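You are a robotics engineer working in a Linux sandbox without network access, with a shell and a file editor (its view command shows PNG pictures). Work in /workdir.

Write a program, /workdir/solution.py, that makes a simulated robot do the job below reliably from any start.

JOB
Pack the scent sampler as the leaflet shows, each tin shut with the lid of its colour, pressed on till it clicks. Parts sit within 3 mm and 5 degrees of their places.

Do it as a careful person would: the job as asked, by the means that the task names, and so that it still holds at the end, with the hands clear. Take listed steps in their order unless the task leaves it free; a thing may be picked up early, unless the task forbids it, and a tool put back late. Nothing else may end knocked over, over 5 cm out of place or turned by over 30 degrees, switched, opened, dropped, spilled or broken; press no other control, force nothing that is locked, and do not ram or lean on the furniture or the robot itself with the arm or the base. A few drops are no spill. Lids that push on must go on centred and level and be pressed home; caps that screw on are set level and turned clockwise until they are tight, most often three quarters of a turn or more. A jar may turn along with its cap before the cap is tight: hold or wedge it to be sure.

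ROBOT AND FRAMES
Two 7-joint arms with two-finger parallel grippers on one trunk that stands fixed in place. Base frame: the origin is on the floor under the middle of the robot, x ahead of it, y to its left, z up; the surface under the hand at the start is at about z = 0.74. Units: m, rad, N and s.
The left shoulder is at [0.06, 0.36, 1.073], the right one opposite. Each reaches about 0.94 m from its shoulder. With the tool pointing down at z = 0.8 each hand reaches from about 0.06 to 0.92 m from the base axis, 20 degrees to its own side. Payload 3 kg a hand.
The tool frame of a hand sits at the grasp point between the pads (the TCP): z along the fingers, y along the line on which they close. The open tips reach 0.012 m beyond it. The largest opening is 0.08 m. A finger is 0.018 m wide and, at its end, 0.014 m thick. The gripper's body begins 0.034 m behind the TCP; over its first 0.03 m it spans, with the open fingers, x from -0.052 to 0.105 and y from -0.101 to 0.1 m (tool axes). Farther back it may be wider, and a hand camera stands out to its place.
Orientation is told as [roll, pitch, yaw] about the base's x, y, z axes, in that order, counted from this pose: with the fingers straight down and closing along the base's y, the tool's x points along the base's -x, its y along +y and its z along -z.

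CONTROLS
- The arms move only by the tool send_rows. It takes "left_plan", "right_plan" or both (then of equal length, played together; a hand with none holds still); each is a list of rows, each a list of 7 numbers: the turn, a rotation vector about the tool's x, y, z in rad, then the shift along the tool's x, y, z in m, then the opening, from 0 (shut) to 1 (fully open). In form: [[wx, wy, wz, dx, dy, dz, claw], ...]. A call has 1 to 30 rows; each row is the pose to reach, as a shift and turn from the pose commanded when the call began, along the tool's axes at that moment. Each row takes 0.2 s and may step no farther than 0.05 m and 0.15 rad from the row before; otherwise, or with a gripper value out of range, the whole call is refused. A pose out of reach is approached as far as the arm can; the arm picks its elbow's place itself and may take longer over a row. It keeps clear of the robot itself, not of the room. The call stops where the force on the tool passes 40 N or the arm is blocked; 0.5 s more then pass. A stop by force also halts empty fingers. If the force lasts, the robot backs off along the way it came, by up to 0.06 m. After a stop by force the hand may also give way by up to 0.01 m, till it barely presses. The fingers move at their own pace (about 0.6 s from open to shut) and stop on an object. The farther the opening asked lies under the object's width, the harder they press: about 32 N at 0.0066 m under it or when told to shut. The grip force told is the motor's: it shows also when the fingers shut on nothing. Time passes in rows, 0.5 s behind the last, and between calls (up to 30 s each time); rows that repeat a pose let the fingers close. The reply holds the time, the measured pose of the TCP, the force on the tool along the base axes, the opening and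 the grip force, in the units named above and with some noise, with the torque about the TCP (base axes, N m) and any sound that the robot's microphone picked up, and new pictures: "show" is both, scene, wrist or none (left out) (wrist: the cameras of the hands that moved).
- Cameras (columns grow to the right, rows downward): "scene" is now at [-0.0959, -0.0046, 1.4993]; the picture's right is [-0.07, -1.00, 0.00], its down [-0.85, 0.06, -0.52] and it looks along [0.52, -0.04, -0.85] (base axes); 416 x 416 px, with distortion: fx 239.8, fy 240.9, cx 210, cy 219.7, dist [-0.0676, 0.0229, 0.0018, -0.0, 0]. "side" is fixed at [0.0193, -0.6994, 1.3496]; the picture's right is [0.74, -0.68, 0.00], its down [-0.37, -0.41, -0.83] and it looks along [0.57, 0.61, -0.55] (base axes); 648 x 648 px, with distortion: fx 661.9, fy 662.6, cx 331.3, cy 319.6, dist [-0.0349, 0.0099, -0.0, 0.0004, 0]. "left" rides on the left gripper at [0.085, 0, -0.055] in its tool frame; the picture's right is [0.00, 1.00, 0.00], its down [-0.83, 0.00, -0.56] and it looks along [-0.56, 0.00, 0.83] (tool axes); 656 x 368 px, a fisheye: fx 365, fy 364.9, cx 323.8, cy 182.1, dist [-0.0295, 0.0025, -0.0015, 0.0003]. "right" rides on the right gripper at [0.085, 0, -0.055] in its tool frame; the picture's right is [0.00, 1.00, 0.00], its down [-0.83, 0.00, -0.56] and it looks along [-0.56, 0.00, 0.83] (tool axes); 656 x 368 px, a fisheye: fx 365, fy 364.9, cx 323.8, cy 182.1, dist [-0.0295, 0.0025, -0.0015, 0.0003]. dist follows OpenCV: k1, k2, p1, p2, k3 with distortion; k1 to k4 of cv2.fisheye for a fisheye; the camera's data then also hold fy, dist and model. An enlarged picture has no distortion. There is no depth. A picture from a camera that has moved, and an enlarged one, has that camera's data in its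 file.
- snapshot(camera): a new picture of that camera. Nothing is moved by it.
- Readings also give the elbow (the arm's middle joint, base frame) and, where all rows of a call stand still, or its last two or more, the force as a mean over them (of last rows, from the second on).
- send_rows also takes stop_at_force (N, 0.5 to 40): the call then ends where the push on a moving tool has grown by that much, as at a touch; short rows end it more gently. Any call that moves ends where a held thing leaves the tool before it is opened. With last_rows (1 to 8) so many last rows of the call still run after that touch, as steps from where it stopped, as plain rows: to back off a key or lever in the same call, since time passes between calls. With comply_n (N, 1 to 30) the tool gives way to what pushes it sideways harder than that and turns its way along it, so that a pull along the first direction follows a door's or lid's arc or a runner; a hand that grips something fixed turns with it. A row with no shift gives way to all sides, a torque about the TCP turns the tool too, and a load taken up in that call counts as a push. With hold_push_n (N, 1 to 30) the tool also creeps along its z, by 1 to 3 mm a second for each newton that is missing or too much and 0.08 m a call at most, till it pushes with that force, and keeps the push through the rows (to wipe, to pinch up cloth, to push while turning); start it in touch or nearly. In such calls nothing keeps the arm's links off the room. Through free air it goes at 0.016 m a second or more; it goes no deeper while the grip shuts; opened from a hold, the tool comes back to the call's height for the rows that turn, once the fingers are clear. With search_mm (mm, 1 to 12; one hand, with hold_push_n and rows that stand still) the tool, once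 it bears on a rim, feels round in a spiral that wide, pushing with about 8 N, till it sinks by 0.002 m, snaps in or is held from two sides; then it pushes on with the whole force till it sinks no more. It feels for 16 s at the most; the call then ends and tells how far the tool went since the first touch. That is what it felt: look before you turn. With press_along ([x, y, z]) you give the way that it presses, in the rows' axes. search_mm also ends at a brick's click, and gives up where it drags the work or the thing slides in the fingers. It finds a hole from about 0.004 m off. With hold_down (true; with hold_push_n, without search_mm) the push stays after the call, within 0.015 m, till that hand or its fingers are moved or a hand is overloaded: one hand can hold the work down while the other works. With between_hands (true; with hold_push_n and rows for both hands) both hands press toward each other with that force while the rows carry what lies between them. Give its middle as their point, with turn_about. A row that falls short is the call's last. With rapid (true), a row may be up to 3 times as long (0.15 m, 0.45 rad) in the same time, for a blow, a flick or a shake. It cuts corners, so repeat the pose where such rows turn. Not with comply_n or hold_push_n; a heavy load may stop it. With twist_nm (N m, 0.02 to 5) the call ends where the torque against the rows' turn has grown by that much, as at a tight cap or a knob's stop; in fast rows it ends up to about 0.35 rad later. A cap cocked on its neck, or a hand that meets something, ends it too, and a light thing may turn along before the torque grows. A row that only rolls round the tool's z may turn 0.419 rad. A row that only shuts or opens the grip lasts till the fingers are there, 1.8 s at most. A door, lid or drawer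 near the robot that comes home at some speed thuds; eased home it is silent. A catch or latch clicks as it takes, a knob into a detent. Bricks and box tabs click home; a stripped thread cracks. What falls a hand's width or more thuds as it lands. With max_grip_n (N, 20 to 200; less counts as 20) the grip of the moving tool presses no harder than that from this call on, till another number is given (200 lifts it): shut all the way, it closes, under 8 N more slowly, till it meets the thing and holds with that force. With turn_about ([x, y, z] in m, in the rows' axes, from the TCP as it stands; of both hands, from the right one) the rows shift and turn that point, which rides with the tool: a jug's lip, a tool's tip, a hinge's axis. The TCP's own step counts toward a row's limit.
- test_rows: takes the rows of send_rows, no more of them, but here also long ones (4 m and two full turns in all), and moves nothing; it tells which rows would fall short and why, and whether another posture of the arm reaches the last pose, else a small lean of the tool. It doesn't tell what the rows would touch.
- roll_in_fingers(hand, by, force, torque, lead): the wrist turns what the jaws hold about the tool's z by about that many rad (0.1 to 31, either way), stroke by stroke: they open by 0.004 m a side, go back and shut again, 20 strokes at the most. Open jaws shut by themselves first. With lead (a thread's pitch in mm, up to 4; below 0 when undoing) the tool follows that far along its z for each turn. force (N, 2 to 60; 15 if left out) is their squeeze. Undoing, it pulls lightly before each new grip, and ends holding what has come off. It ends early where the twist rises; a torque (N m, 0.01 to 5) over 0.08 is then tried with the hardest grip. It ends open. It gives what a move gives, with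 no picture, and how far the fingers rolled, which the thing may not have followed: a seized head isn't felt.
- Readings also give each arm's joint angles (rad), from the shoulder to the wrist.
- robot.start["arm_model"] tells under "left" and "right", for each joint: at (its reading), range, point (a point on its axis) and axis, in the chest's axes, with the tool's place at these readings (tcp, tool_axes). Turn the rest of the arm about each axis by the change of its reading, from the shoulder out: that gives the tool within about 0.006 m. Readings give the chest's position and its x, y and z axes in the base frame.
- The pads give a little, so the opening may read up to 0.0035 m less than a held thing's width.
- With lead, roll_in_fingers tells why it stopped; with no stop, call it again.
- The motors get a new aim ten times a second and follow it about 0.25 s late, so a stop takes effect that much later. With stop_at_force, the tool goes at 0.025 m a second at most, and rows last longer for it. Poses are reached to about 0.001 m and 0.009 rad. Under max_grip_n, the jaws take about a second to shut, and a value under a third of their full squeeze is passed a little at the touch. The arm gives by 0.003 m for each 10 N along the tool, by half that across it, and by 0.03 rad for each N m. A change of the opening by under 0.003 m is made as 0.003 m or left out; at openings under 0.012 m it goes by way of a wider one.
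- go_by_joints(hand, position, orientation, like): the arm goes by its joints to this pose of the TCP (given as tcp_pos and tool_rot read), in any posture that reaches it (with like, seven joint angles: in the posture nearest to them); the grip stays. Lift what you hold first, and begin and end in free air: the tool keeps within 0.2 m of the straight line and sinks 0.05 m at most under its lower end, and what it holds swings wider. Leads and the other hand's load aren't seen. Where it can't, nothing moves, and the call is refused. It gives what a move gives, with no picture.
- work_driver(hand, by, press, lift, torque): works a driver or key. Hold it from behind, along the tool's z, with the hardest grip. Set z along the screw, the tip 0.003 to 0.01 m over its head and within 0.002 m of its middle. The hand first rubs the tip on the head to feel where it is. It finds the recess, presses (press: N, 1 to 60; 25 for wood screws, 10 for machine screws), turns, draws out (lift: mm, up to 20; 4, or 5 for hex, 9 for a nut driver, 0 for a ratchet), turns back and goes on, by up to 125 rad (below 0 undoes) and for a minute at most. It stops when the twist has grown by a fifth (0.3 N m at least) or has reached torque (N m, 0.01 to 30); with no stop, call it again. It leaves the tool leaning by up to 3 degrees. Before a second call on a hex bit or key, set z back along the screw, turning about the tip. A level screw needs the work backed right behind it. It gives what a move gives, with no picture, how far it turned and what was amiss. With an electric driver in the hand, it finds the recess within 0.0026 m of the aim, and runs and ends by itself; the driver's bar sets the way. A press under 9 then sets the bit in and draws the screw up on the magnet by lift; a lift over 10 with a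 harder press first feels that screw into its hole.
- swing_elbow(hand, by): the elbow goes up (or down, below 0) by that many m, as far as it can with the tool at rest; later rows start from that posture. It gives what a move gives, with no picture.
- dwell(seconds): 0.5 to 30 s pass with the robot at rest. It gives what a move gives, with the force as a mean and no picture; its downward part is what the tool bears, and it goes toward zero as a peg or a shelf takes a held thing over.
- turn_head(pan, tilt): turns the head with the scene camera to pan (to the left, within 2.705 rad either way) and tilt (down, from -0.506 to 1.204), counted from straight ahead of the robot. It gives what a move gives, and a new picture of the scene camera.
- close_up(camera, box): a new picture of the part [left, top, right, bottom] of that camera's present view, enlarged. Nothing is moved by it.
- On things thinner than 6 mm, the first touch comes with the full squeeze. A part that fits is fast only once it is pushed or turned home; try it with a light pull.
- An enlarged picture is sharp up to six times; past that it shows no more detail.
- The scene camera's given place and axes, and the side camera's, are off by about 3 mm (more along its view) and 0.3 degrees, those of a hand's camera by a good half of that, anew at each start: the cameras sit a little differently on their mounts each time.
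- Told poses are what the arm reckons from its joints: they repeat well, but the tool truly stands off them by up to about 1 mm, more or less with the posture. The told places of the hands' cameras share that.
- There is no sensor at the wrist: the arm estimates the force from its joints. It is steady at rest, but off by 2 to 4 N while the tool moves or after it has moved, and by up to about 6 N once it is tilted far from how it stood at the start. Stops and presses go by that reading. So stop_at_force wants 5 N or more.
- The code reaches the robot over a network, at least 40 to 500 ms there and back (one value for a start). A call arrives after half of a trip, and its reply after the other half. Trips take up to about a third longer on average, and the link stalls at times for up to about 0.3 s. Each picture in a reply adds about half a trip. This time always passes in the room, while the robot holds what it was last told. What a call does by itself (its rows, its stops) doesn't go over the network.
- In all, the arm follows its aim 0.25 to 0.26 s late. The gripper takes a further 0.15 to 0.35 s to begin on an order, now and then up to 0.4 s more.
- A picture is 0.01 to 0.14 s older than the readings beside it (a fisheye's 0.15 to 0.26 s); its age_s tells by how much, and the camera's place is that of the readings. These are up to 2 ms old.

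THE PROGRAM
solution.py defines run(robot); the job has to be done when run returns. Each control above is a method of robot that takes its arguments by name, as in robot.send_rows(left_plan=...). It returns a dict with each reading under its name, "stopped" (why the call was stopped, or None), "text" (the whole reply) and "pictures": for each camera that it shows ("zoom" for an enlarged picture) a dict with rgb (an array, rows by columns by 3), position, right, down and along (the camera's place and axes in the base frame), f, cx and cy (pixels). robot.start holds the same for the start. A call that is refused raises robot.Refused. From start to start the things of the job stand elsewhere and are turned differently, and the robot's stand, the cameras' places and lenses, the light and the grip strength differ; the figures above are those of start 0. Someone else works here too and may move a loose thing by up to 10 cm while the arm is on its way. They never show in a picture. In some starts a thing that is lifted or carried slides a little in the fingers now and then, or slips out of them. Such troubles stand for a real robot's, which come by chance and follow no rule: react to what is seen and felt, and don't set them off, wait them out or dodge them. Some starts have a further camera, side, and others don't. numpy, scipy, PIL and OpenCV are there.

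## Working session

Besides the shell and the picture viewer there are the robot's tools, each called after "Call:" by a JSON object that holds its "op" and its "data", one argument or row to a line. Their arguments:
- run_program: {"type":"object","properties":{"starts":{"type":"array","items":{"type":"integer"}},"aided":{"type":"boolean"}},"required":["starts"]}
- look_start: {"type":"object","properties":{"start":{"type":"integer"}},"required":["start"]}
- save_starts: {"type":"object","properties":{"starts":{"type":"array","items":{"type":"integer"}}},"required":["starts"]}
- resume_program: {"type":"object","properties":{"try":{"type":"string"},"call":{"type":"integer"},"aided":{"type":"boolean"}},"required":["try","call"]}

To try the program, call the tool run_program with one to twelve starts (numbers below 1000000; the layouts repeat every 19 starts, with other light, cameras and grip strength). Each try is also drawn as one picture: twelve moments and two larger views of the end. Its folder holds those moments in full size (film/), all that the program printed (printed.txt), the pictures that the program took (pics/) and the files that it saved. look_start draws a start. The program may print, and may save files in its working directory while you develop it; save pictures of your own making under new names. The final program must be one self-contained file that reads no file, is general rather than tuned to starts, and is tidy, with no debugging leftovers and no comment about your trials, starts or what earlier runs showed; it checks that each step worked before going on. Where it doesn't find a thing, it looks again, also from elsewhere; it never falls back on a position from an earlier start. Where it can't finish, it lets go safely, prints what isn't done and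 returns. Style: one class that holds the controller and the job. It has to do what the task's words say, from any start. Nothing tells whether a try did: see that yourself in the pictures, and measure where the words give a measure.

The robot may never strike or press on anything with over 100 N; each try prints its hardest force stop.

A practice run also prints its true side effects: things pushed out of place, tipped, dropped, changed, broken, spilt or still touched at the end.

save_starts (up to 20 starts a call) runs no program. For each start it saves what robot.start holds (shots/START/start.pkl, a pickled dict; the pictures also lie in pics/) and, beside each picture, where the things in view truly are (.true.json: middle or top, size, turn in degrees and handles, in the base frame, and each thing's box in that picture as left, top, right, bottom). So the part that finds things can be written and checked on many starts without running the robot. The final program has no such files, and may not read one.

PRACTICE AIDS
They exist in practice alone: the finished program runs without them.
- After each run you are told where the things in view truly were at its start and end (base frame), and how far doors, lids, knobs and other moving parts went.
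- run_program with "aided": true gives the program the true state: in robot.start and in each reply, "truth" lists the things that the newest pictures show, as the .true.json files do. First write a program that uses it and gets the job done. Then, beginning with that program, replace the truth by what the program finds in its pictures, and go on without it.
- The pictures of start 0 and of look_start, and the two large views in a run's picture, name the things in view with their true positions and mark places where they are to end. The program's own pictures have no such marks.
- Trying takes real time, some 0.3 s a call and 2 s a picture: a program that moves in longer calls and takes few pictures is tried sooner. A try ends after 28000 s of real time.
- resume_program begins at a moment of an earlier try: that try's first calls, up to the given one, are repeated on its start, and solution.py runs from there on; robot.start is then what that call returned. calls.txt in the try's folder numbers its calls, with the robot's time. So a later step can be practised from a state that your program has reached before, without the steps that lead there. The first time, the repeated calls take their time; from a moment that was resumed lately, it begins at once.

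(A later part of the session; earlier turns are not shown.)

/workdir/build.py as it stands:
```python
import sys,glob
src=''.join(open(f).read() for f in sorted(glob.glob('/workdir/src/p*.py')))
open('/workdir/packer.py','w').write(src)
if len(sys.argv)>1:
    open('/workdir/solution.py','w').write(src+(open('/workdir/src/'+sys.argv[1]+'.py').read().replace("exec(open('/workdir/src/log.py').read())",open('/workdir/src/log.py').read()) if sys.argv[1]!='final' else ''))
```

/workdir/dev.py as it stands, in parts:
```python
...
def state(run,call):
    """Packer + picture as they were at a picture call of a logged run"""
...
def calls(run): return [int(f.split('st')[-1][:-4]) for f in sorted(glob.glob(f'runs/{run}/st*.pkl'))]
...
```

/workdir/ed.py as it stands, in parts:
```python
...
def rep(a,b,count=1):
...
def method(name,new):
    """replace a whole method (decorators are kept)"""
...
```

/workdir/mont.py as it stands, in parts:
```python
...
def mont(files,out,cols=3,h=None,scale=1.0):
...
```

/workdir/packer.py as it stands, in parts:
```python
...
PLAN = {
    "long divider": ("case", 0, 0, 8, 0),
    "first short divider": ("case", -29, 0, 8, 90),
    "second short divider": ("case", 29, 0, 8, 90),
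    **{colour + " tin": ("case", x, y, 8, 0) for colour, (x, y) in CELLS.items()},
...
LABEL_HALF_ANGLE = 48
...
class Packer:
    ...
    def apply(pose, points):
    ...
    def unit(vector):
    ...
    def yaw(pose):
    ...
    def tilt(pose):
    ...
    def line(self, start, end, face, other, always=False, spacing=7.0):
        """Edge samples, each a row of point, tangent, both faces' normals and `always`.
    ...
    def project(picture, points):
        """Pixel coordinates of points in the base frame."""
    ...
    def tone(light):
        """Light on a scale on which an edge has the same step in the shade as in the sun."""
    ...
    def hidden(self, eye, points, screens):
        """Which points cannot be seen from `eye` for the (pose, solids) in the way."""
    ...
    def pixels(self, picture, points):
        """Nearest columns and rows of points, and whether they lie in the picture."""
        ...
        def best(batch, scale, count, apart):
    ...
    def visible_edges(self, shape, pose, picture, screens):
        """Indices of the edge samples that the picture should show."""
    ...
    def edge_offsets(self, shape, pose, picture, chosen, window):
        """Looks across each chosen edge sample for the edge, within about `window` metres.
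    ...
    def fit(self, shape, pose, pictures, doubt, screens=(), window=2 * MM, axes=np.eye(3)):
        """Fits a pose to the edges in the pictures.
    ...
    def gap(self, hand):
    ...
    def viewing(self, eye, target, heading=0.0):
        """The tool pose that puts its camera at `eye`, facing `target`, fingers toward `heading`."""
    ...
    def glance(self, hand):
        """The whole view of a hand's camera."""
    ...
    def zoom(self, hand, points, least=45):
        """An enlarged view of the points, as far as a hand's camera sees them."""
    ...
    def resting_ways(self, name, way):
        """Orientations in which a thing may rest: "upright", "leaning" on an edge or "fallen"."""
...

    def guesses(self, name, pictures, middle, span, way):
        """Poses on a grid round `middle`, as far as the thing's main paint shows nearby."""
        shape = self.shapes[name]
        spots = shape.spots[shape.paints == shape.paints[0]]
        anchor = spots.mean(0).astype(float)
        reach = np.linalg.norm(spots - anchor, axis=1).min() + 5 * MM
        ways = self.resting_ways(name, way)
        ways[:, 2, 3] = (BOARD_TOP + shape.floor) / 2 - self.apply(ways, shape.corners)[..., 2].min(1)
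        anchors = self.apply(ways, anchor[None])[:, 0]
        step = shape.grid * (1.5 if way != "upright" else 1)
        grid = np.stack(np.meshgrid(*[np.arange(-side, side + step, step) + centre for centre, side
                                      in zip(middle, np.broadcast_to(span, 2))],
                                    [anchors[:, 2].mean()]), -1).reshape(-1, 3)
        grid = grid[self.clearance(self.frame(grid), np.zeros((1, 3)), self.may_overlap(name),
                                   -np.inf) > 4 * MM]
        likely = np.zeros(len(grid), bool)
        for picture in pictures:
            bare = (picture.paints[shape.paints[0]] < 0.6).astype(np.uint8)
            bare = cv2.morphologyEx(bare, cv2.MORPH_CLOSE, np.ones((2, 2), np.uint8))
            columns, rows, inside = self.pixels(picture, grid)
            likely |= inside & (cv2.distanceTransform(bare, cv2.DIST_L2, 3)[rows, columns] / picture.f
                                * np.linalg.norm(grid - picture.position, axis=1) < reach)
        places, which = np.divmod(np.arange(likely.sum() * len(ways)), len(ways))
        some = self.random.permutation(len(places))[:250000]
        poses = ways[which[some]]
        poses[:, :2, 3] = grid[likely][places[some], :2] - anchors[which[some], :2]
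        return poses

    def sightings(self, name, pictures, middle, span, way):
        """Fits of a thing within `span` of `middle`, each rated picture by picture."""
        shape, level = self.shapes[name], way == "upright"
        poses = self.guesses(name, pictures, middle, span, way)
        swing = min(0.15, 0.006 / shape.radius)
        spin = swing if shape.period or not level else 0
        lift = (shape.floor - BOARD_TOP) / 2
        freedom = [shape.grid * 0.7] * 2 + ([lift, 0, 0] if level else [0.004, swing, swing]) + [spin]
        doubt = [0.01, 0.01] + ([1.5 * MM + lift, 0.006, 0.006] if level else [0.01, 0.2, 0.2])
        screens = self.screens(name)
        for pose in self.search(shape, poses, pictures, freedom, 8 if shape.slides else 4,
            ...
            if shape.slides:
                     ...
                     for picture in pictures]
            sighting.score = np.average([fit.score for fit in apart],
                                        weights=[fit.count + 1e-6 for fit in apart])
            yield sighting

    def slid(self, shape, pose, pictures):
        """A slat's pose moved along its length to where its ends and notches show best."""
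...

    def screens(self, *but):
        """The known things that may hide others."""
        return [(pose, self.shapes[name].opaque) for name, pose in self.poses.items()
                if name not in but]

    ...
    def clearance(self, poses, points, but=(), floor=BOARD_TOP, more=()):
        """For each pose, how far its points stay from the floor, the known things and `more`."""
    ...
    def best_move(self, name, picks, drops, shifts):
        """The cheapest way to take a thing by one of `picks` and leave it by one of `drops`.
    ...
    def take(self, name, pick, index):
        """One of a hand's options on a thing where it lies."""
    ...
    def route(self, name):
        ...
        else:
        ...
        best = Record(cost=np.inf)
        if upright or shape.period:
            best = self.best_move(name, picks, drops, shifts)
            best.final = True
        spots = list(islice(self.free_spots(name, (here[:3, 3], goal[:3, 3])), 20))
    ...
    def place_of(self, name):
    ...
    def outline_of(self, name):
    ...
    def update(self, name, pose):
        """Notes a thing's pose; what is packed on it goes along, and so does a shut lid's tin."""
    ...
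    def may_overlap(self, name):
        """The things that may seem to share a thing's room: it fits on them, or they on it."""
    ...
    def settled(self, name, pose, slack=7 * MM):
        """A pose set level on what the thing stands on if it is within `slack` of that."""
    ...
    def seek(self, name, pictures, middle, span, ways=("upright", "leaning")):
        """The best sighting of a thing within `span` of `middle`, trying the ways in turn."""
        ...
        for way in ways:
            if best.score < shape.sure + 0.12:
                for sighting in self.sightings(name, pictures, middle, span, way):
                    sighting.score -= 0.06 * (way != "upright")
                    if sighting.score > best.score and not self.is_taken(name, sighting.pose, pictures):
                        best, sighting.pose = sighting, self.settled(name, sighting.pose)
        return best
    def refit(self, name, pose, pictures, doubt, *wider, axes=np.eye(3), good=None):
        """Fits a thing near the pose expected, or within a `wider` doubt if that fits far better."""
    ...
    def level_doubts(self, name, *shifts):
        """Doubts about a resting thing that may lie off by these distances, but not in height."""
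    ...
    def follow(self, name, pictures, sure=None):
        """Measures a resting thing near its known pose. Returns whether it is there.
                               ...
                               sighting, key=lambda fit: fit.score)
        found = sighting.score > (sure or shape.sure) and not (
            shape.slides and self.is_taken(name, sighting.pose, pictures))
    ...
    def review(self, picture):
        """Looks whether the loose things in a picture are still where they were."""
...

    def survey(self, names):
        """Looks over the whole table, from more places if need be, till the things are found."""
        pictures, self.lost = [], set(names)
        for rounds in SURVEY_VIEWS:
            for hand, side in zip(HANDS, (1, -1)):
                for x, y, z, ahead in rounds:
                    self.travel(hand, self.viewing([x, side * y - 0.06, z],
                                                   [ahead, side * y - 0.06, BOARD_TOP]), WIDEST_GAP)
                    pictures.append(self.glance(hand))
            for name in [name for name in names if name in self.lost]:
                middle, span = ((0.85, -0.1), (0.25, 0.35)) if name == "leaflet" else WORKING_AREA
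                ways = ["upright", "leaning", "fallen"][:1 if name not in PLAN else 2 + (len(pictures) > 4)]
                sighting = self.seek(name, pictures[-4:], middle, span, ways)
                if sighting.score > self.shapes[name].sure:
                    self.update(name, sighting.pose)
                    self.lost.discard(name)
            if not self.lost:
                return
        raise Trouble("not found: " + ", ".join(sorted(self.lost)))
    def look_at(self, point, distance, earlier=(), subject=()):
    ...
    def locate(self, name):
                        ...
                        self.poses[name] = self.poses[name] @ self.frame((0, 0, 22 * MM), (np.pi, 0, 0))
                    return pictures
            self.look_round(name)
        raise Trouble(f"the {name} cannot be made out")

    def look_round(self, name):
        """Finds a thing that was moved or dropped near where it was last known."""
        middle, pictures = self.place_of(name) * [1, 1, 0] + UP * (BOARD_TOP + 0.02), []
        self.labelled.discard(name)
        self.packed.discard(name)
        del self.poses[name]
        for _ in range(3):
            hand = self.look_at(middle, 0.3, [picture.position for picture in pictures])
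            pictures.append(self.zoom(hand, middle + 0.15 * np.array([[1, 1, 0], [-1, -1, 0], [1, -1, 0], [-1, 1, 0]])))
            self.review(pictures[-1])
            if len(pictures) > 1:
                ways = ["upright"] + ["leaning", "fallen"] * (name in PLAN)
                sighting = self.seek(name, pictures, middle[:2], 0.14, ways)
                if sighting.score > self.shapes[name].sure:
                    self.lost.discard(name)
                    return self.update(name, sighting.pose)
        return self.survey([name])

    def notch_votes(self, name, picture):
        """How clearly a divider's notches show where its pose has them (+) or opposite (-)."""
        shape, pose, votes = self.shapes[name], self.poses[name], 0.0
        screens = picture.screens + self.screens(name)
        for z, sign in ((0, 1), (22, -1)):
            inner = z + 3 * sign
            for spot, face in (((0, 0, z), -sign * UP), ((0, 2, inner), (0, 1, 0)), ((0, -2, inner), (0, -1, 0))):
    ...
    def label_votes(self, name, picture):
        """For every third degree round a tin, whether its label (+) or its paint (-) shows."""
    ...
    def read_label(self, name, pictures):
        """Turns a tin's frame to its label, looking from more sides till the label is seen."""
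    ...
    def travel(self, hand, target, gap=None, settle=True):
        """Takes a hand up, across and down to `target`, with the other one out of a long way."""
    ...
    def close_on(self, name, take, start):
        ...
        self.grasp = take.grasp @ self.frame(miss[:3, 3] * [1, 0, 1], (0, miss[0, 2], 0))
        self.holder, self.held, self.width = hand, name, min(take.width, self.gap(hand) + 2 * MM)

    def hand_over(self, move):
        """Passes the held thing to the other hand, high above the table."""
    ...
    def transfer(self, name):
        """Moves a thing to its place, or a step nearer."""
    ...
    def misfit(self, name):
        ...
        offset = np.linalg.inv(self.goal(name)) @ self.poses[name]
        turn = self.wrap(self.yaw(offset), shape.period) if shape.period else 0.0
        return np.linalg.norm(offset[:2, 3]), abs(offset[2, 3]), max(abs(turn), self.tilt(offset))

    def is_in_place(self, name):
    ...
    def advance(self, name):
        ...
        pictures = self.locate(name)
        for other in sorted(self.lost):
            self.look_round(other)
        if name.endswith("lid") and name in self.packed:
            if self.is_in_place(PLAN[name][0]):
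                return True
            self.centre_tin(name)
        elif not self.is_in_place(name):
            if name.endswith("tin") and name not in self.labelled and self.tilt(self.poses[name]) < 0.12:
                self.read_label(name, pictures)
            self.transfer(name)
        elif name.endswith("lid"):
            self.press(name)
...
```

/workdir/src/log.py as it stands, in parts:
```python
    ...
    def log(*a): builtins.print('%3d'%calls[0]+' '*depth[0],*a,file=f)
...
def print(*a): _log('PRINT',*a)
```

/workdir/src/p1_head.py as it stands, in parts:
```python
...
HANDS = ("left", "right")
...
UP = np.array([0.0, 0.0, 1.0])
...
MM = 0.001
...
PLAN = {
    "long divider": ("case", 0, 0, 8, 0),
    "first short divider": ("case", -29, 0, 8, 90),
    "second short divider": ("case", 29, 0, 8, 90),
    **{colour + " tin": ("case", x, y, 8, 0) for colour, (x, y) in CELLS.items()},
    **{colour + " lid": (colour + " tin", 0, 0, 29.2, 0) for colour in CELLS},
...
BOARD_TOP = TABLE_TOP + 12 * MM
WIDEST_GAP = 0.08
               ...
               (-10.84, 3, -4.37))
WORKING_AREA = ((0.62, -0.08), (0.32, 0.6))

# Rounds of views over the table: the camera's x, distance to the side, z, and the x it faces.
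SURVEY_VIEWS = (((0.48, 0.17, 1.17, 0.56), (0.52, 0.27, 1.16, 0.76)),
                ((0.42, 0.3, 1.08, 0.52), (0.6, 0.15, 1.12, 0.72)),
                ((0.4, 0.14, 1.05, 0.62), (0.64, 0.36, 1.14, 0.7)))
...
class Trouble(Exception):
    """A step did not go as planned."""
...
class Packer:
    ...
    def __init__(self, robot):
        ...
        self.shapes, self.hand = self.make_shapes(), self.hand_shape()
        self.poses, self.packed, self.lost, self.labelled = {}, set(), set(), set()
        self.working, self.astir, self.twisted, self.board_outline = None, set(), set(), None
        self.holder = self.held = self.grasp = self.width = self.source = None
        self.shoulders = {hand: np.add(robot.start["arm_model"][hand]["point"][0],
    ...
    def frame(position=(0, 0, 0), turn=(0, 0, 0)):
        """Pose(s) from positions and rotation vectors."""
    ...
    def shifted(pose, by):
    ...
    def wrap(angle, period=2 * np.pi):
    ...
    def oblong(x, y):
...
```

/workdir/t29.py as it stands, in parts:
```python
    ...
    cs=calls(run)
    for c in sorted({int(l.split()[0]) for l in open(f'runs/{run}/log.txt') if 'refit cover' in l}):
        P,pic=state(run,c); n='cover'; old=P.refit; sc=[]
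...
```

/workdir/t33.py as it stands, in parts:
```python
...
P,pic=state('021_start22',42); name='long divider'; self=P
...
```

```bash
cd /workdir && cat > t35.py <<'E'
from dev import *
import packer,time,sys
from packer import *
def cross(P,n,pose,pics):
    sh=P.shapes[n]; out=[]
    for pic in pics:
        ch=P.visible_edges(sh,pose,pic,P.screens(n)); ch=ch[np.abs(sh.tangents[ch,0])<0.5]
        if len(ch): out+=list(P.edge_offsets(sh,pose,pic,ch,0.00045)[2])
    return np.mean(out) if out else 0,len(out)
for run,n,a,b in (('023_start25','second short divider',143,149),('023_start25','long divider',28,34),('023_start19','second short divider',198,204),('023_start21','long divider',31,37),('023_start22','long divider',30,36),('023_start19','first short divider',85,90))[int(sys.argv[1])::2]:
  cs=[c for c in calls(run) if a<c<=b]; pics=[state(run,c)[1] for c in cs]; P,_=state(run,cs[-1]); T=P.T[n.replace('first ','').replace('second ','')]
  mid=[l for l in open(f'runs/{run}/log.txt') if 'DROP '+n in l][0].split('[')[1].strip(' ]\n').split(); mid=np.array(mid,float)[:2]/1000
  print(run,n,cs); seen=[]
  for way in('upright','leaning','fallen'):
    for s in P.sightings(n,pics,mid,0.14,way):
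      c=P.apply(s.pose,P.shapes[n].centre[None])[0]
      if s.score>0.55 and all(np.linalg.norm(c-q)>.003 for q in seen): seen.append(c); print('  ',way,'%.2f'%s.score,'x %.2f %d'%cross(P,n,s.pose,pics),np.round(c*1000),np.round(np.degrees([P.yaw(s.pose),P.tilt(s.pose)])),'err %.0f'%(1000*min(np.linalg.norm(c-t['centre']) for t in T)))
E
python t35.py 0 > /tmp/a & python t35.py 1 > /tmp/b; wait; cat /tmp/a /tmp/b
```

```text
023_start25 second short divider [146, 149]
   leaning 0.56 x 0.63 59 [ 747. -147.  776.] [-177.    9.] err 9
   leaning 0.64 x 0.65 76 [ 680. -172.  769.] [91. 17.] err 77
   fallen 0.73 x 0.69 111 [ 668. -289.  756.] [121.  83.] err 3
   fallen 0.69 x 0.59 32 [ 597. -421.  759.] [-178.   84.] err 149
   fallen 0.67 x 0.70 46 [ 600. -429.  752.] [179.  81.] err 155
023_start19 second short divider [200, 203]
   upright 0.62 x 0.53 86 [ 347. -404.  754.] [90.  0.] err 79
   upright 0.61 x 0.49 92 [ 347. -385.  759.] [91.  0.] err 70
   upright 0.68 x 0.67 75 [ 348. -432.  761.] [90.  0.] err 95
   upright 0.58 x 0.45 116 [ 347. -334.  756.] [90.  0.] err 74
   upright 0.60 x 0.51 92 [ 347. -385.  755.] [90.  0.] err 71
   upright 0.60 x 0.54 92 [ 347. -357.  765.] [91.  0.] err 66
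   upright 0.57 x 0.53 102 [ 346. -298.  753.] [90.  0.] err 95
   leaning 0.72 x 0.68 54 [ 411. -377.  766.] [95. 28.] err 14
   leaning 0.73 x 0.65 76 [ 411. -361.  764.] [89. 12.] err 6
   leaning 0.69 x 0.61 85 [ 409. -363.  775.] [86. 21.] err 8
   leaning 0.69 x 0.67 65 [ 411. -361.  768.] [91. 14.] err 4
   leaning 0.71 x 0.75 70 [ 408. -365.  781.] [93. 20.] err 13
   leaning 0.61 x 0.53 102 [ 409. -358.  775.] [90. 12.] err 9
   leaning 0.66 x 0.66 116 [ 332. -337.  774.] [91. 10.] err 86
   fallen 0.75 x 0.70 96 [ 411. -369.  770.] [ 92. 164.] err 6
   fallen 0.72 x 0.63 85 [ 413. -366.  757.] [ 91. 167.] err 12
   fallen 0.71 x 0.66 75 [ 414. -370.  754.] [ 91. 167.] err 16
   fallen 0.60 x 0.54 114 [ 330. -325.  759.] [ 91. 171.] err 92
   fallen 0.56 x 0.57 77 [ 456. -327.  752.] [-179.   80.] err 59
   fallen 0.71 x 0.67 85 [ 413. -372.  759.] [ 93. 160.] err 12
   fallen 0.57 x 0.51 114 [ 332. -374.  770.] [ 90. 173.] err 82
023_start22 long divider [33, 36]
   leaning 0.65 x 0.58 148 [ 485. -132.  774.] [89. 25.] err 14
   fallen 0.82 x 0.67 149 [ 478. -132.  762.] [-91.  71.] err 1
   fallen 0.63 x 0.51 153 [ 477. -189.  763.] [-91.  71.] err 57
023_start25 long divider [31, 34]
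   upright 0.56 x 0.52 154 [ 736. -242.  778.] [90.  0.] err 19
   leaning 0.83 x 0.67 147 [ 737. -223.  788.] [90. 10.] err 3
   leaning 0.59 x 0.56 153 [ 736. -248.  781.] [90.  2.] err 24
   leaning 0.62 x 0.58 154 [ 736. -234.  782.] [90.  8.] err 10
   fallen 0.59 x 0.58 136 [ 736. -230.  777.] [ 90. 176.] err 10
   fallen 0.56 x 0.64 119 [ 736. -235.  774.] [ 90. 177.] err 16
   fallen 0.56 x 0.56 135 [ 735. -230.  771.] [ 89. 175.] err 17
023_start21 long divider [34, 37]
   leaning 0.73 x 0.57 150 [ 673. -110.  785.] [75.  8.] err 2
023_start19 first short divider [87, 90]
   upright 0.64 x 0.58 90 [ 451. -271.  763.] [118.   0.] err 3
   leaning 0.60 x 0.41 47 [ 439. -375.  773.] [90. 21.] err 29
   fallen 0.60 x 0.39 106 [ 450. -267.  760.] [119. 167.] err 7
   fallen 0.62 x 0.66 41 [ 498. -376.  751.] [ 91. 103.] err 88
   fallen 0.66 x 0.66 42 [ 431. -376.  752.] [-90.  54.] err 28
   fallen 0.62 x 0.42 102 [ 453. -269.  760.] [119. 176.] err 6
```

```bash
cd /workdir && cat > e20.py <<'E'
from ed import *
rep('''    def slid(self''','''    def ends_seen(self, name, pose, pictures):
        """A factor, 0.6 to 1, for how well a slat stands out from what lies beyond its ends."""
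        shape, shares = self.shapes[name], [[1.0], [1.0]]
        for picture in pictures if shape.slides else ():
            for end, side in enumerate((-1, 1)):
                along = side * (shape.corners[:, 0].max() + np.array([-7, -5, 5, 7]) * MM)
                points = self.apply(pose, shape.centre + along[:, None] * [1, 0, 0])
                columns, rows, inside = self.pixels(picture, points)
                if inside.all() and not self.hidden(picture.position, points[:2],
                                                    picture.screens + self.screens(name)).any():
                    step = np.linalg.norm([1, 1, -1, -1] @ picture.tone[rows, columns]) / 2
                    shares[end].append(min(1.0, step / 0.25))
        return 0.6 + 0.4 * min(np.mean(end[1:] or end) for end in shares)

    def slid(self''')
rep('''            sighting.score = np.average([fit.score for fit in apart],
                                        weights=[fit.count + 1e-6 for fit in apart])
''','''            sighting.score = np.average([fit.score for fit in apart],
                                        weights=[fit.count + 1e-6 for fit in apart])
            sighting.score *= self.ends_seen(name, sighting.pose, pictures)
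''')
E
python e20.py; python build.py; sed -i "s/'x %.2f %d'%cross(P,n,s.pose,pics)/'x %.2f'%P.ends_seen(n,s.pose,pics)/" t35.py; python t35.py 0 > /tmp/a & python t35.py 1 > /tmp/b; wait; cat /tmp/a /tmp/b
```

```text
023_start25 second short divider [146, 149]
   leaning 0.56 x 1.00 [ 747. -147.  776.] [-177.    9.] err 9
   fallen 0.73 x 1.00 [ 668. -289.  756.] [121.  83.] err 3
   fallen 0.69 x 1.00 [ 597. -421.  759.] [-178.   84.] err 149
   fallen 0.67 x 1.00 [ 600. -429.  752.] [179.  81.] err 155
023_start19 second short divider [200, 203]
   leaning 0.60 x 0.83 [ 411. -377.  766.] [95. 28.] err 14
   leaning 0.68 x 0.94 [ 411. -361.  764.] [89. 12.] err 6
   leaning 0.61 x 0.88 [ 411. -361.  768.] [91. 14.] err 4
   fallen 0.69 x 0.92 [ 411. -369.  770.] [ 92. 164.] err 6
   fallen 0.56 x 0.78 [ 413. -366.  757.] [ 91. 167.] err 12
   fallen 0.63 x 0.89 [ 414. -370.  754.] [ 91. 167.] err 16
   fallen 0.56 x 1.00 [ 456. -327.  752.] [-179.   80.] err 59
   fallen 0.60 x 0.85 [ 413. -372.  759.] [ 93. 160.] err 12
023_start22 long divider [33, 36]
   leaning 0.62 x 0.96 [ 485. -132.  774.] [89. 25.] err 14
   fallen 0.82 x 1.00 [ 478. -132.  762.] [-91.  71.] err 1
023_start25 long divider [31, 34]
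   leaning 0.67 x 0.81 [ 737. -223.  788.] [90. 10.] err 3
023_start21 long divider [34, 37]
   leaning 0.73 x 1.00 [ 673. -110.  785.] [75.  8.] err 2
023_start19 first short divider [87, 90]
   upright 0.61 x 0.95 [ 451. -271.  763.] [118.   0.] err 3
   leaning 0.60 x 1.00 [ 439. -375.  773.] [90. 21.] err 29
   fallen 0.57 x 0.95 [ 450. -267.  760.] [119. 167.] err 7
   fallen 0.62 x 1.00 [ 498. -376.  751.] [ 91. 103.] err 88
   fallen 0.66 x 1.00 [ 431. -376.  752.] [-90.  54.] err 28
```

```bash
cd /workdir && cat > e21.py <<'E'
from ed import *
method('guesses','''    def guesses(self, name, pictures, middle, span, way):
        """Poses on a grid round `middle`, as far as the thing's main paint shows nearby.

        What has been in a hand may have come to lie on top of something else.
        """
        shape = self.shapes[name]
        spots = shape.spots[shape.paints == shape.paints[0]]
        anchor = spots.mean(0).astype(float)
        reach = np.linalg.norm(spots - anchor, axis=1).min() + 5 * MM
        ways = self.resting_ways(name, way)
        ways[:, 2, 3] = (shape.floor - BOARD_TOP) / 2 - self.apply(ways, shape.corners)[..., 2].min(1)
        anchors = self.apply(ways, anchor[None])[:, 0]
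        step = shape.grid * (1.5 if way != "upright" else 1)
        heights = BOARD_TOP + np.arange(5 if name in self.handled else 1) * 11 * MM
        feet = np.stack(np.meshgrid(*[np.arange(-side, side + step, step) + centre for centre, side
                                      in zip(middle, np.broadcast_to(span, 2))], heights), -1).reshape(-1, 3)
        feet = feet[(feet[:, 2] == BOARD_TOP) | (
            self.clearance(self.frame(feet), np.zeros((1, 3)), [name], -np.inf) < 0.025)]
        grid = feet + UP * anchors[:, 2].mean()
        likely = np.zeros(len(grid), bool)
        for picture in pictures:
            bare = (picture.paints[shape.paints[0]] < 0.6).astype(np.uint8)
            bare = cv2.morphologyEx(bare, cv2.MORPH_CLOSE, np.ones((2, 2), np.uint8))
            columns, rows, inside = self.pixels(picture, grid)
            likely |= inside & (cv2.distanceTransform(bare, cv2.DIST_L2, 3)[rows, columns] / picture.f
                                * np.linalg.norm(grid - picture.position, axis=1) < reach)
        likely &= self.clearance(self.frame(grid), np.zeros((1, 3)), self.may_overlap(name), -np.inf) > 4 * MM
        places, which = np.divmod(self.random.permutation(likely.sum() * len(ways))[:250000], len(ways))
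        return self.shifted(ways[which], feet[likely][places] - anchors[which] * [1, 1, 0])
''')
rep("        lift = (shape.floor - BOARD_TOP) / 2\n","        lift = 5 * MM if name in self.handled else max(0, shape.floor - BOARD_TOP) / 2\n")
rep("self.poses, self.packed, self.lost, self.labelled = {}, set(), set(), set()\n","self.poses, self.packed, self.lost, self.labelled = {}, set(), set(), set()\n        self.handled, self.mirages = set(), []\n")
rep("        self.holder, self.held, self.width = hand, name, min(take.width, self.gap(hand) + 2 * MM)\n","        self.holder, self.held, self.width = hand, name, min(take.width, self.gap(hand) + 2 * MM)\n        self.handled.add(name)\n")
rep('''            if best.score < shape.sure + 0.12:
''','''            if best.score < shape.sure + (0.22 if name in self.handled else 0.08):
''')
rep('''                    sighting.score -= 0.06 * (way != "upright")
''','''                    sighting.score -= 0.04 * (way != "upright") + 0.08 * sum(
                        np.abs((sighting.pose - pose)[:3, 2:] * [0.03, 1]).max() < 0.01
                        for other, pose in self.mirages if other == name)
''')
rep('''                    return pictures
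            self.look_round(name)
''','''                    return pictures
                self.mirages.append((name, self.poses[name]))
            self.look_round(name)
''')
method('look_round','''    def look_round(self, name):
        """Finds a thing that was moved or dropped near where it was last known."""
        middle, pictures = self.place_of(name) * [1, 1, 0] + UP * (BOARD_TOP + 0.02), []
        corners = middle + [(x, y, 0) for x, y in self.oblong(0.15, 0.15)]
        self.labelled.discard(name)
        self.packed.discard(name)
        self.lost.add(name)
        last = self.poses.pop(name)
        try:
            for _ in range(3):
                hand = self.look_at(middle, 0.3, [picture.position for picture in pictures])
                pictures.append(self.zoom(hand, corners))
                self.review(pictures[-1])
                if len(pictures) > 1:
                    ways = ["upright"] + ["leaning", "fallen"] * (name in PLAN)
                    sighting = self.seek(name, pictures, middle[:2], 0.14, ways)
                    if sighting.score > self.shapes[name].sure:
                        self.lost.discard(name)
                        self.poses[name] = last
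                        return self.update(name, sighting.pose)
            return self.survey([name])
        finally:
            self.poses.setdefault(name, last)
''')
rep('''        found = sighting.score > (sure or shape.sure) and not (''','''        found = sighting.score * self.ends_seen(name, sighting.pose, pictures) ** 0.5 > (sure or shape.sure) and not (''')
E
python e21.py; python build.py; grep -n "lost = set\|self.lost = \|, self.lost = " src/*.py
```

```text
src/p6_job.py:144:        pictures, self.lost = [], set(names)
```

```bash
cd /workdir && cat > e22.py <<'E'
from ed import *
method('look_round','''    def look_round(self, name):
        """Finds a thing that was moved or dropped near where it was last known."""
        middle, pictures = self.place_of(name) * [1, 1, 0] + UP * (BOARD_TOP + 0.02), []
        ways = ["upright"] + ["leaning", "fallen"] * (name in PLAN)
        self.labelled.discard(name)
        self.packed.discard(name)
        self.lost.add(name)
        for _ in range(3):
            hand = self.look_at(middle, 0.3, [picture.position for picture in pictures])
            pictures.append(self.zoom(hand, middle + [(x, y, 0) for x, y in self.oblong(0.15, 0.15)]))
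            self.review(pictures[-1])
            if len(pictures) > 1 and self.spot(name, pictures, middle[:2], 0.14, ways):
                return
        self.survey([name])

    def spot(self, name, pictures, middle, span, ways):
        """Notes where a lost thing is, if it shows in the pictures. Returns whether it does."""
        sighting = self.seek(name, pictures, middle, span, ways)
        if sighting.score > self.shapes[name].sure:
            self.update(name, sighting.pose)
            self.lost.discard(name)
        return name not in self.lost
''')
method('survey','''    def survey(self, names):
        """Looks over the whole table, from more places if need be, till the things are found."""
        self.lost.update(names)
        for count, views in enumerate(SURVEY_VIEWS):
            pictures = []
            for hand, side in zip(HANDS, (1, -1)):
                for x, y, z, ahead in views:
                    self.travel(hand, self.viewing([x, side * y - 0.06, z],
                                                   [ahead, side * y - 0.06, BOARD_TOP]), WIDEST_GAP)
                    pictures.append(self.glance(hand))
            for name in names:
                ways = ["upright"] + ["leaning", "fallen"][:1 + bool(count or self.handled)] * (name in PLAN)
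                self.spot(name, pictures, *(LEAFLET_AREA if name == "leaflet" else WORKING_AREA), ways)
            names = [name for name in names if name in self.lost]
            if not names:
                return
        raise Trouble("not found: " + ", ".join(names))
''')
rep("WORKING_AREA = ((0.62, -0.08), (0.32, 0.6))\n","WORKING_AREA = ((0.62, -0.08), (0.32, 0.6))\nLEAFLET_AREA = ((0.85, -0.1), (0.25, 0.35))\n")
rep('''        return [(pose, self.shapes[name].opaque) for name, pose in self.poses.items()
                if name not in but]''','''        return [(pose, self.shapes[name].opaque) for name, pose in self.poses.items()
                if name not in but and name not in self.lost]''')
rep('''        for other in sorted(self.lost):
            self.look_round(other)
''','''        for other in sorted(self.lost):
            with suppress(Trouble):
                self.look_round(other)
''')
rep('''        elif not self.is_in_place(name):
            if name.endswith("tin") and name not in self.labelled and self.tilt(self.poses[name]) < 0.12:
                self.read_label(name, pictures)
            self.transfer(name)
''','''        elif name.endswith("tin") and name not in self.labelled:
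            if self.tilt(self.poses[name]) < 0.12 and self.poses[name][2, 3] < BOARD_TOP + 4 * MM:
                self.read_label(name, pictures)
            self.transfer(name)
        elif not self.is_in_place(name):
            self.transfer(name)
''')
rep('''        if upright or shape.period:
            best = self.best_move(name, picks, drops, shifts)
''','''        if shape.period or upright and (name in self.labelled or not name.endswith("tin")):
            best = self.best_move(name, picks, drops, shifts)
''')
rep('''        turn = self.wrap(self.yaw(offset), shape.period) if shape.period else 0.0
''','''        turn = self.wrap(self.yaw(offset), shape.period or 2 * np.pi) * bool(shape.period or name in self.labelled)
''')
E
python e22.py; python build.py; grep -h "read_label" runs/0{14,15,16,17,18,19,22}*/log.txt | awk '{print $3, $(NF-1)}' | sort | uniq -c | sort -k3 | tr '\n' ';'; python t6.py 022_start38
```

```text
      1 green green;      1 orange orange;      1 pink pink;      1 purple purple;      4 True y-0;      5 True y-1;      7 True y-2;      1 True y-3;     13 True y0;      2 True y1;      2 True y2;      1 True y4;022_start38 lel 74 cac 72/2.1 lod 83/3.1 fid 80/6.9 sed 66/3.9t16 put 71/1.9 ort 77/2.4 grt 70/1.0 pit 81/1.5 pul 80/1.7 orl 82/2.9 grl 84/1.1 pil 81/2.6 map 77/2.0 snb 74/2.7 coc 77/1.5 56s
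```

```bash
cd /workdir && grep -H "read_label" runs/0{14,15,16,17,18,19,22}*/log.txt | grep -E "y-?[234] t" | cut -c1-140; cat > t36.py <<'E'
from dev import *
import sys,packer,re
from packer import *
ims=[]
for a in sys.argv[1:]:
    run,c,col=a.split(':'); c=int(c); n=col+' tin'; cs=calls(run); i=cs.index(c)
    for k in (i-1,i):
        P,pic=state(run,cs[k]); t=P.T[n][0]; sh=P.shapes[n]
        f=P.fit(sh,P.poses[n],[pic],[.003,.003,.0003,.001,.001,1e-5],P.screens(n)); 
        ang=np.radians(t['yaw']-90+np.arange(-90,90,0.5)); zs=np.arange(34,0,-0.2)
        pts=f.pose[:3,3]+np.stack([24.1*np.cos(ang)[None]+0*zs[:,None],24.1*np.sin(ang)[None]+0*zs[:,None],zs[:,None]+0*ang[None]],-1)*MM
        m=P.project(pic,pts).astype(np.float32); im=cv2.remap(pic.rgb,m[...,0],m[...,1],cv2.INTER_LINEAR)[:,:,::-1].astype(np.uint8).copy()
        face=np.stack([np.cos(ang),np.sin(ang),0*ang],1)@P.unit(pic.position-f.pose[:3,3]); im[:,face<0]//=3
        for e in(-48,48): cv2.line(im,(180+2*e,0),(180+2*e,30),(0,255,255),1); cv2.line(im,(180+2*e,140),(180+2*e,170),(0,255,255),1)
        ims.append(im)
mont(ims,'v/a.png',4)
E
```

```text
runs/015_start20/log.txt:324  read_label True [689.1 213.  770. ] y-90.0 t0.0 |err [ 0.1 -1.  -0. ] y-2 t0
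runs/016_start22/log.txt:143  read_label True [649.8 251.1 770. ] y75.0 t0.0 |err [-0.2  0.1 -0. ] y-2 t0
runs/016_start25/log.txt:153  read_label True [807.7  50.9 770. ] y6.0 t0.0 |err [ 0.7  0.9 -0. ] y-2 t0
runs/016_start25/log.txt:190  read_label True [816.8 152.4 770. ] y-46.5 t0.0 |err [ 0.8 -0.6 -0. ] y-2 t0
runs/017_start21/log.txt:159  read_label True [713.2 273.  770. ] y138.0 t0.0 |err [ 0.2  0.  -0. ] y-2 t0
runs/017_start21/log.txt:208  read_label True [666.2 146.2 770. ] y18.0 t0.0 |err [-1.8  1.2 -0. ] y2 t0
runs/017_start23/log.txt:123  read_label True [777.9 303.4 770. ] y-93.0 t0.0 |err [-0.1  0.4 -0. ] y-3 t0
runs/019_start27/log.txt:106  read_label True [658.8 146.2 770. ] y108.0 t0.0 |err [ 2.8  0.2 -0. ] y4 t0
runs/019_start29/log.txt: 79  read_label True [844.7  68.5 770. ] y105.0 t0.0 |err [ 0.7  0.5 -0. ] y-2 t0
runs/022_start39/log.txt:186  read_label True [588.9 217.6 770. ] y-91.5 t0.0 |err [ 0.9 -0.4 -0. ] y-2 t0
runs/022_start44/log.txt:265  read_label True [688.2 153.6 770. ] y-88.5 t0.0 |err [ 0.2  0.6 -0. ] y2 t0
```

```bash
cd /workdir && python t36.py 019_start27:106:purple 017_start23:123:purple 017_start21:159:orange 017_start21:208:green 022_start39:186:green 022_start44:265:pink 016_start25:153:purple 016_start25:190:orange
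```

```text
(no output)
```

View /workdir/v/a.png

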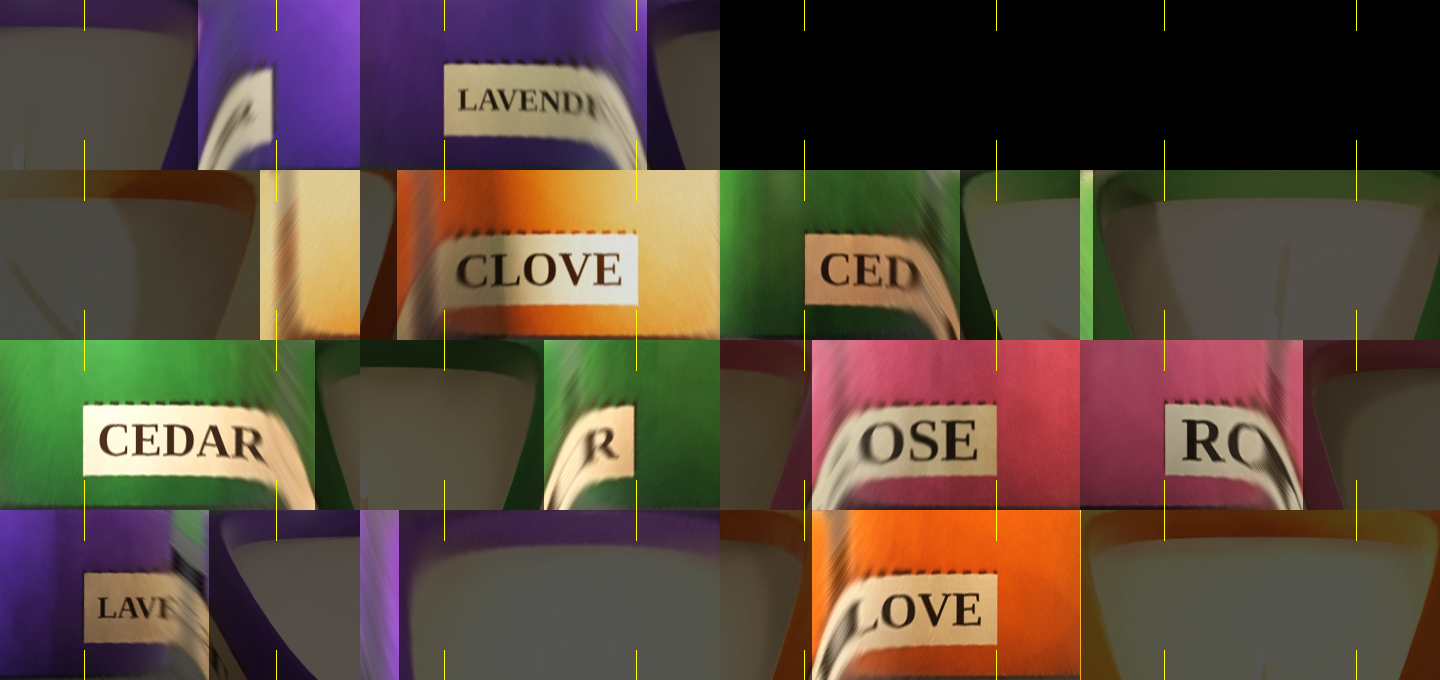

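```bash
cd /workdir && cat > e23.py <<'E'
from ed import *
method('label_votes','''    def label_votes(self, name, picture):
        """For every degree round a tin, how clearly its label (+) or its paint (-) shows."""
        foot = self.refit(name, self.poses[name], [picture], *self.level_doubts(name, 2 * MM)).pose[:3, 3]
        outs = self.frame(turn=np.radians(np.arange(360))[:, None] * UP)[:, :3, 0]
        points = foot + (outs * 24.4 + np.array([4, 26, 9, 10, 14, 18, 19])[:, None, None] * UP) * MM
        columns, rows, inside = self.pixels(picture, points)
        tints = picture.tone[rows, columns] - picture.tone[rows, columns].mean(-1, keepdims=True)
        columns, rows, _ = self.pixels(picture, foot + (outs * 9 + 33 * UP) * MM)
        wax = np.median(picture.tone[rows, columns], 0)
        paint = tints[:2].mean(0)
        contrast = wax - wax.mean() - paint
        share = np.median(((tints[2:] - paint) * contrast).sum(-1), 0) / ((contrast ** 2).sum(-1) + 0.01)
        facing = (outs * self.unit(picture.position - points[3])).sum(1)
        shown = inside.all(0) & ~self.hidden(picture.position, points[0], picture.screens + self.screens(name))
        return np.clip(4 * (share - 0.42), -1, 1) * shown * np.clip(3 * facing - 0.45, 0, 1)
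''')
method('read_label','''    def read_label(self, name, pictures):
        """Turns a tin's frame to its label, looking from more sides till an end of it is seen."""
        window = np.abs(self.wrap(np.arange(360), 360)) <= LABEL_HALF_ANGLE
        votes = sum(self.label_votes(name, picture) for picture in pictures)
        for looks in range(5):
            scores = np.array([np.roll(window, k) @ votes for k in range(360)])
            likely = np.exp(1j * np.radians(np.flatnonzero(scores > scores.max() - 1.5))).mean()
            if abs(likely) > (0.9995 if looks < 3 else 0.997) and scores.max() > 6:
                self.labelled.add(name)
                self.poses[name] = self.frame(self.poses[name][:3, 3], UP * (np.angle(likely) + np.pi / 2))
                return
            hand = self.look_at(self.place_of(name), 0.18, [p.position for p in pictures], subject=[name])
            pictures.append(self.zoom(hand, self.outline_of(name)))
            if not self.follow(name, pictures[-1:]):
                raise Trouble(f"the {name} has moved")
            votes += self.label_votes(name, pictures[-1])
''')
E
python e23.py; python build.py; cat > t37.py <<'E'
from dev import *
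import sys,packer,re
from packer import *
class More(Exception): pass
runs=sorted(glob.glob('runs/01[4-9]*')+glob.glob('runs/022*')+glob.glob('runs/02[4-9]*'))[int(sys.argv[1])::2]
for r in runs:
    run=r[5:]; cs=calls(run); cur=None; out=[]; shots=[]
    for l in open(r+'/log.txt'):
        w=l.split()
        if w[1]=='install': cur=' '.join(w[2:4]); shots=[]
        if w[1]=='route': shots=[]
        if w[1]=='refit' and ' '.join(w[2:4])==cur and int(w[0]) not in shots: shots.append(int(w[0]))
        if w[1]=='read_label' and w[2]=='True' and cur.endswith('tin'):
            c=int(w[0]); i=cs.index(c); k=1+len([s for s in shots if s>c-14])
            P,_=state(run,c); pics=[state(run,q)[1] for q in cs[i-k+1:i+1]]
            def more(*a,**k): raise More
            P.look_at=more; P.poses[cur]=P.settled(cur,P.refit(cur,P.poses[cur],pics[-1:],*P.level_doubts(cur,.003,.007)).pose)
            try: P.read_label(cur,pics); out.append('%.1f'%P.wrap(np.degrees(P.yaw(P.poses[cur]))-P.T[cur][0]['yaw'],360)+'(%s)'%w[-2][1:])
            except More: out.append('more(%s)'%w[-2][1:])
    if out: print(run,*out,flush=True)
E
python t37.py 0 > /tmp/a & python t37.py 1; wait; cat /tmp/a
```

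```text
015_start20 0.0(-1) -0.5(-2)
016_start22 0.0(-2) 0.0(0) 0.5(0) -0.5(-1)
017_start21 1.0(-1) 0.0(-2) 0.0(2) 0.5(0)
019_start28 0.0(0)
022_start43 0.0(-1) 0.0(0) 0.0(1) -0.5(-0)
014_start26 1.0(0) 0.0(0) 0.0(0) 0.0(0)
016_start25 -1.0(-2) 0.5(-2)
017_start23 0.0(0) more(-3) -0.0(-0) -0.0(-0)
019_start27 0.0(4)
019_start29 0.0(-2)
022_start39 0.0(-1) 0.0(-0) 0.0(-2) more(0)
022_start44 0.0(1) 0.0(0) 0.0(0) 0.0(2)
```

```bash
cd /workdir && ls runs | head -20 | tr '\n' ' '; ls v | tr '\n' ' '; ls runs/001*/pics | grep png | head -40 | tr '\n' ' '
```

```text
002_start0 003_start0 004_start0 005_start0 006_start1 007_start7 008_start102 008_start121 008_start26 008_start45 008_start64 008_start83 009_start19 009_start20 009_start21 009_start22 009_start23 009_start24 009_start25 009_start26 1.txt 2.txt a.png b.png ba.txt c.png o1.txt o2.txt obs.pkl sideA.png t5.txt ls: cannot access 'runs/001*/pics': No such file or directory
```

```bash
cd /workdir && ls runs/002_start0/pics | grep png | tr '\n' ' '; python mont.py v/a.png 6 0.3 $(ls runs/002_start0/pics/*zoom*.png | head -24)
```

```text
000_left.png 000_right.png 000_scene.png 000_side.png 003_scene.png 004_zoom.png 005_zoom.png 007_right.png 009_right.png 010_zoom.png 011_zoom.png 012_zoom.png 
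```

View /workdir/v/a.png

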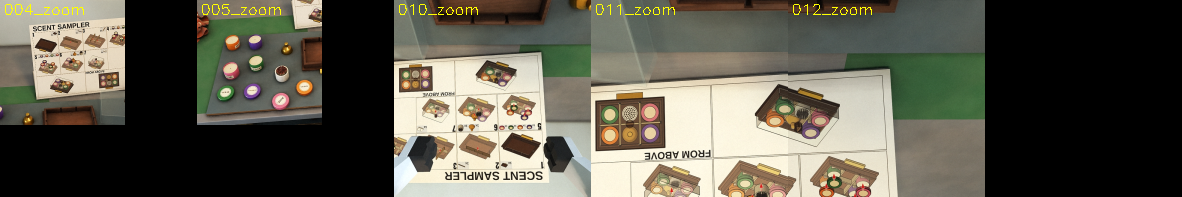

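```bash
cd /workdir && python - <<'E'
import cv2
from mont import mont
ims=[cv2.rotate(cv2.imread(f'runs/002_start0/pics/{n}_zoom.png'),cv2.ROTATE_180) for n in('010','011')]
mont(ims,'v/a.png',2,scale=1.1)
E
```

```text
(no output)
```

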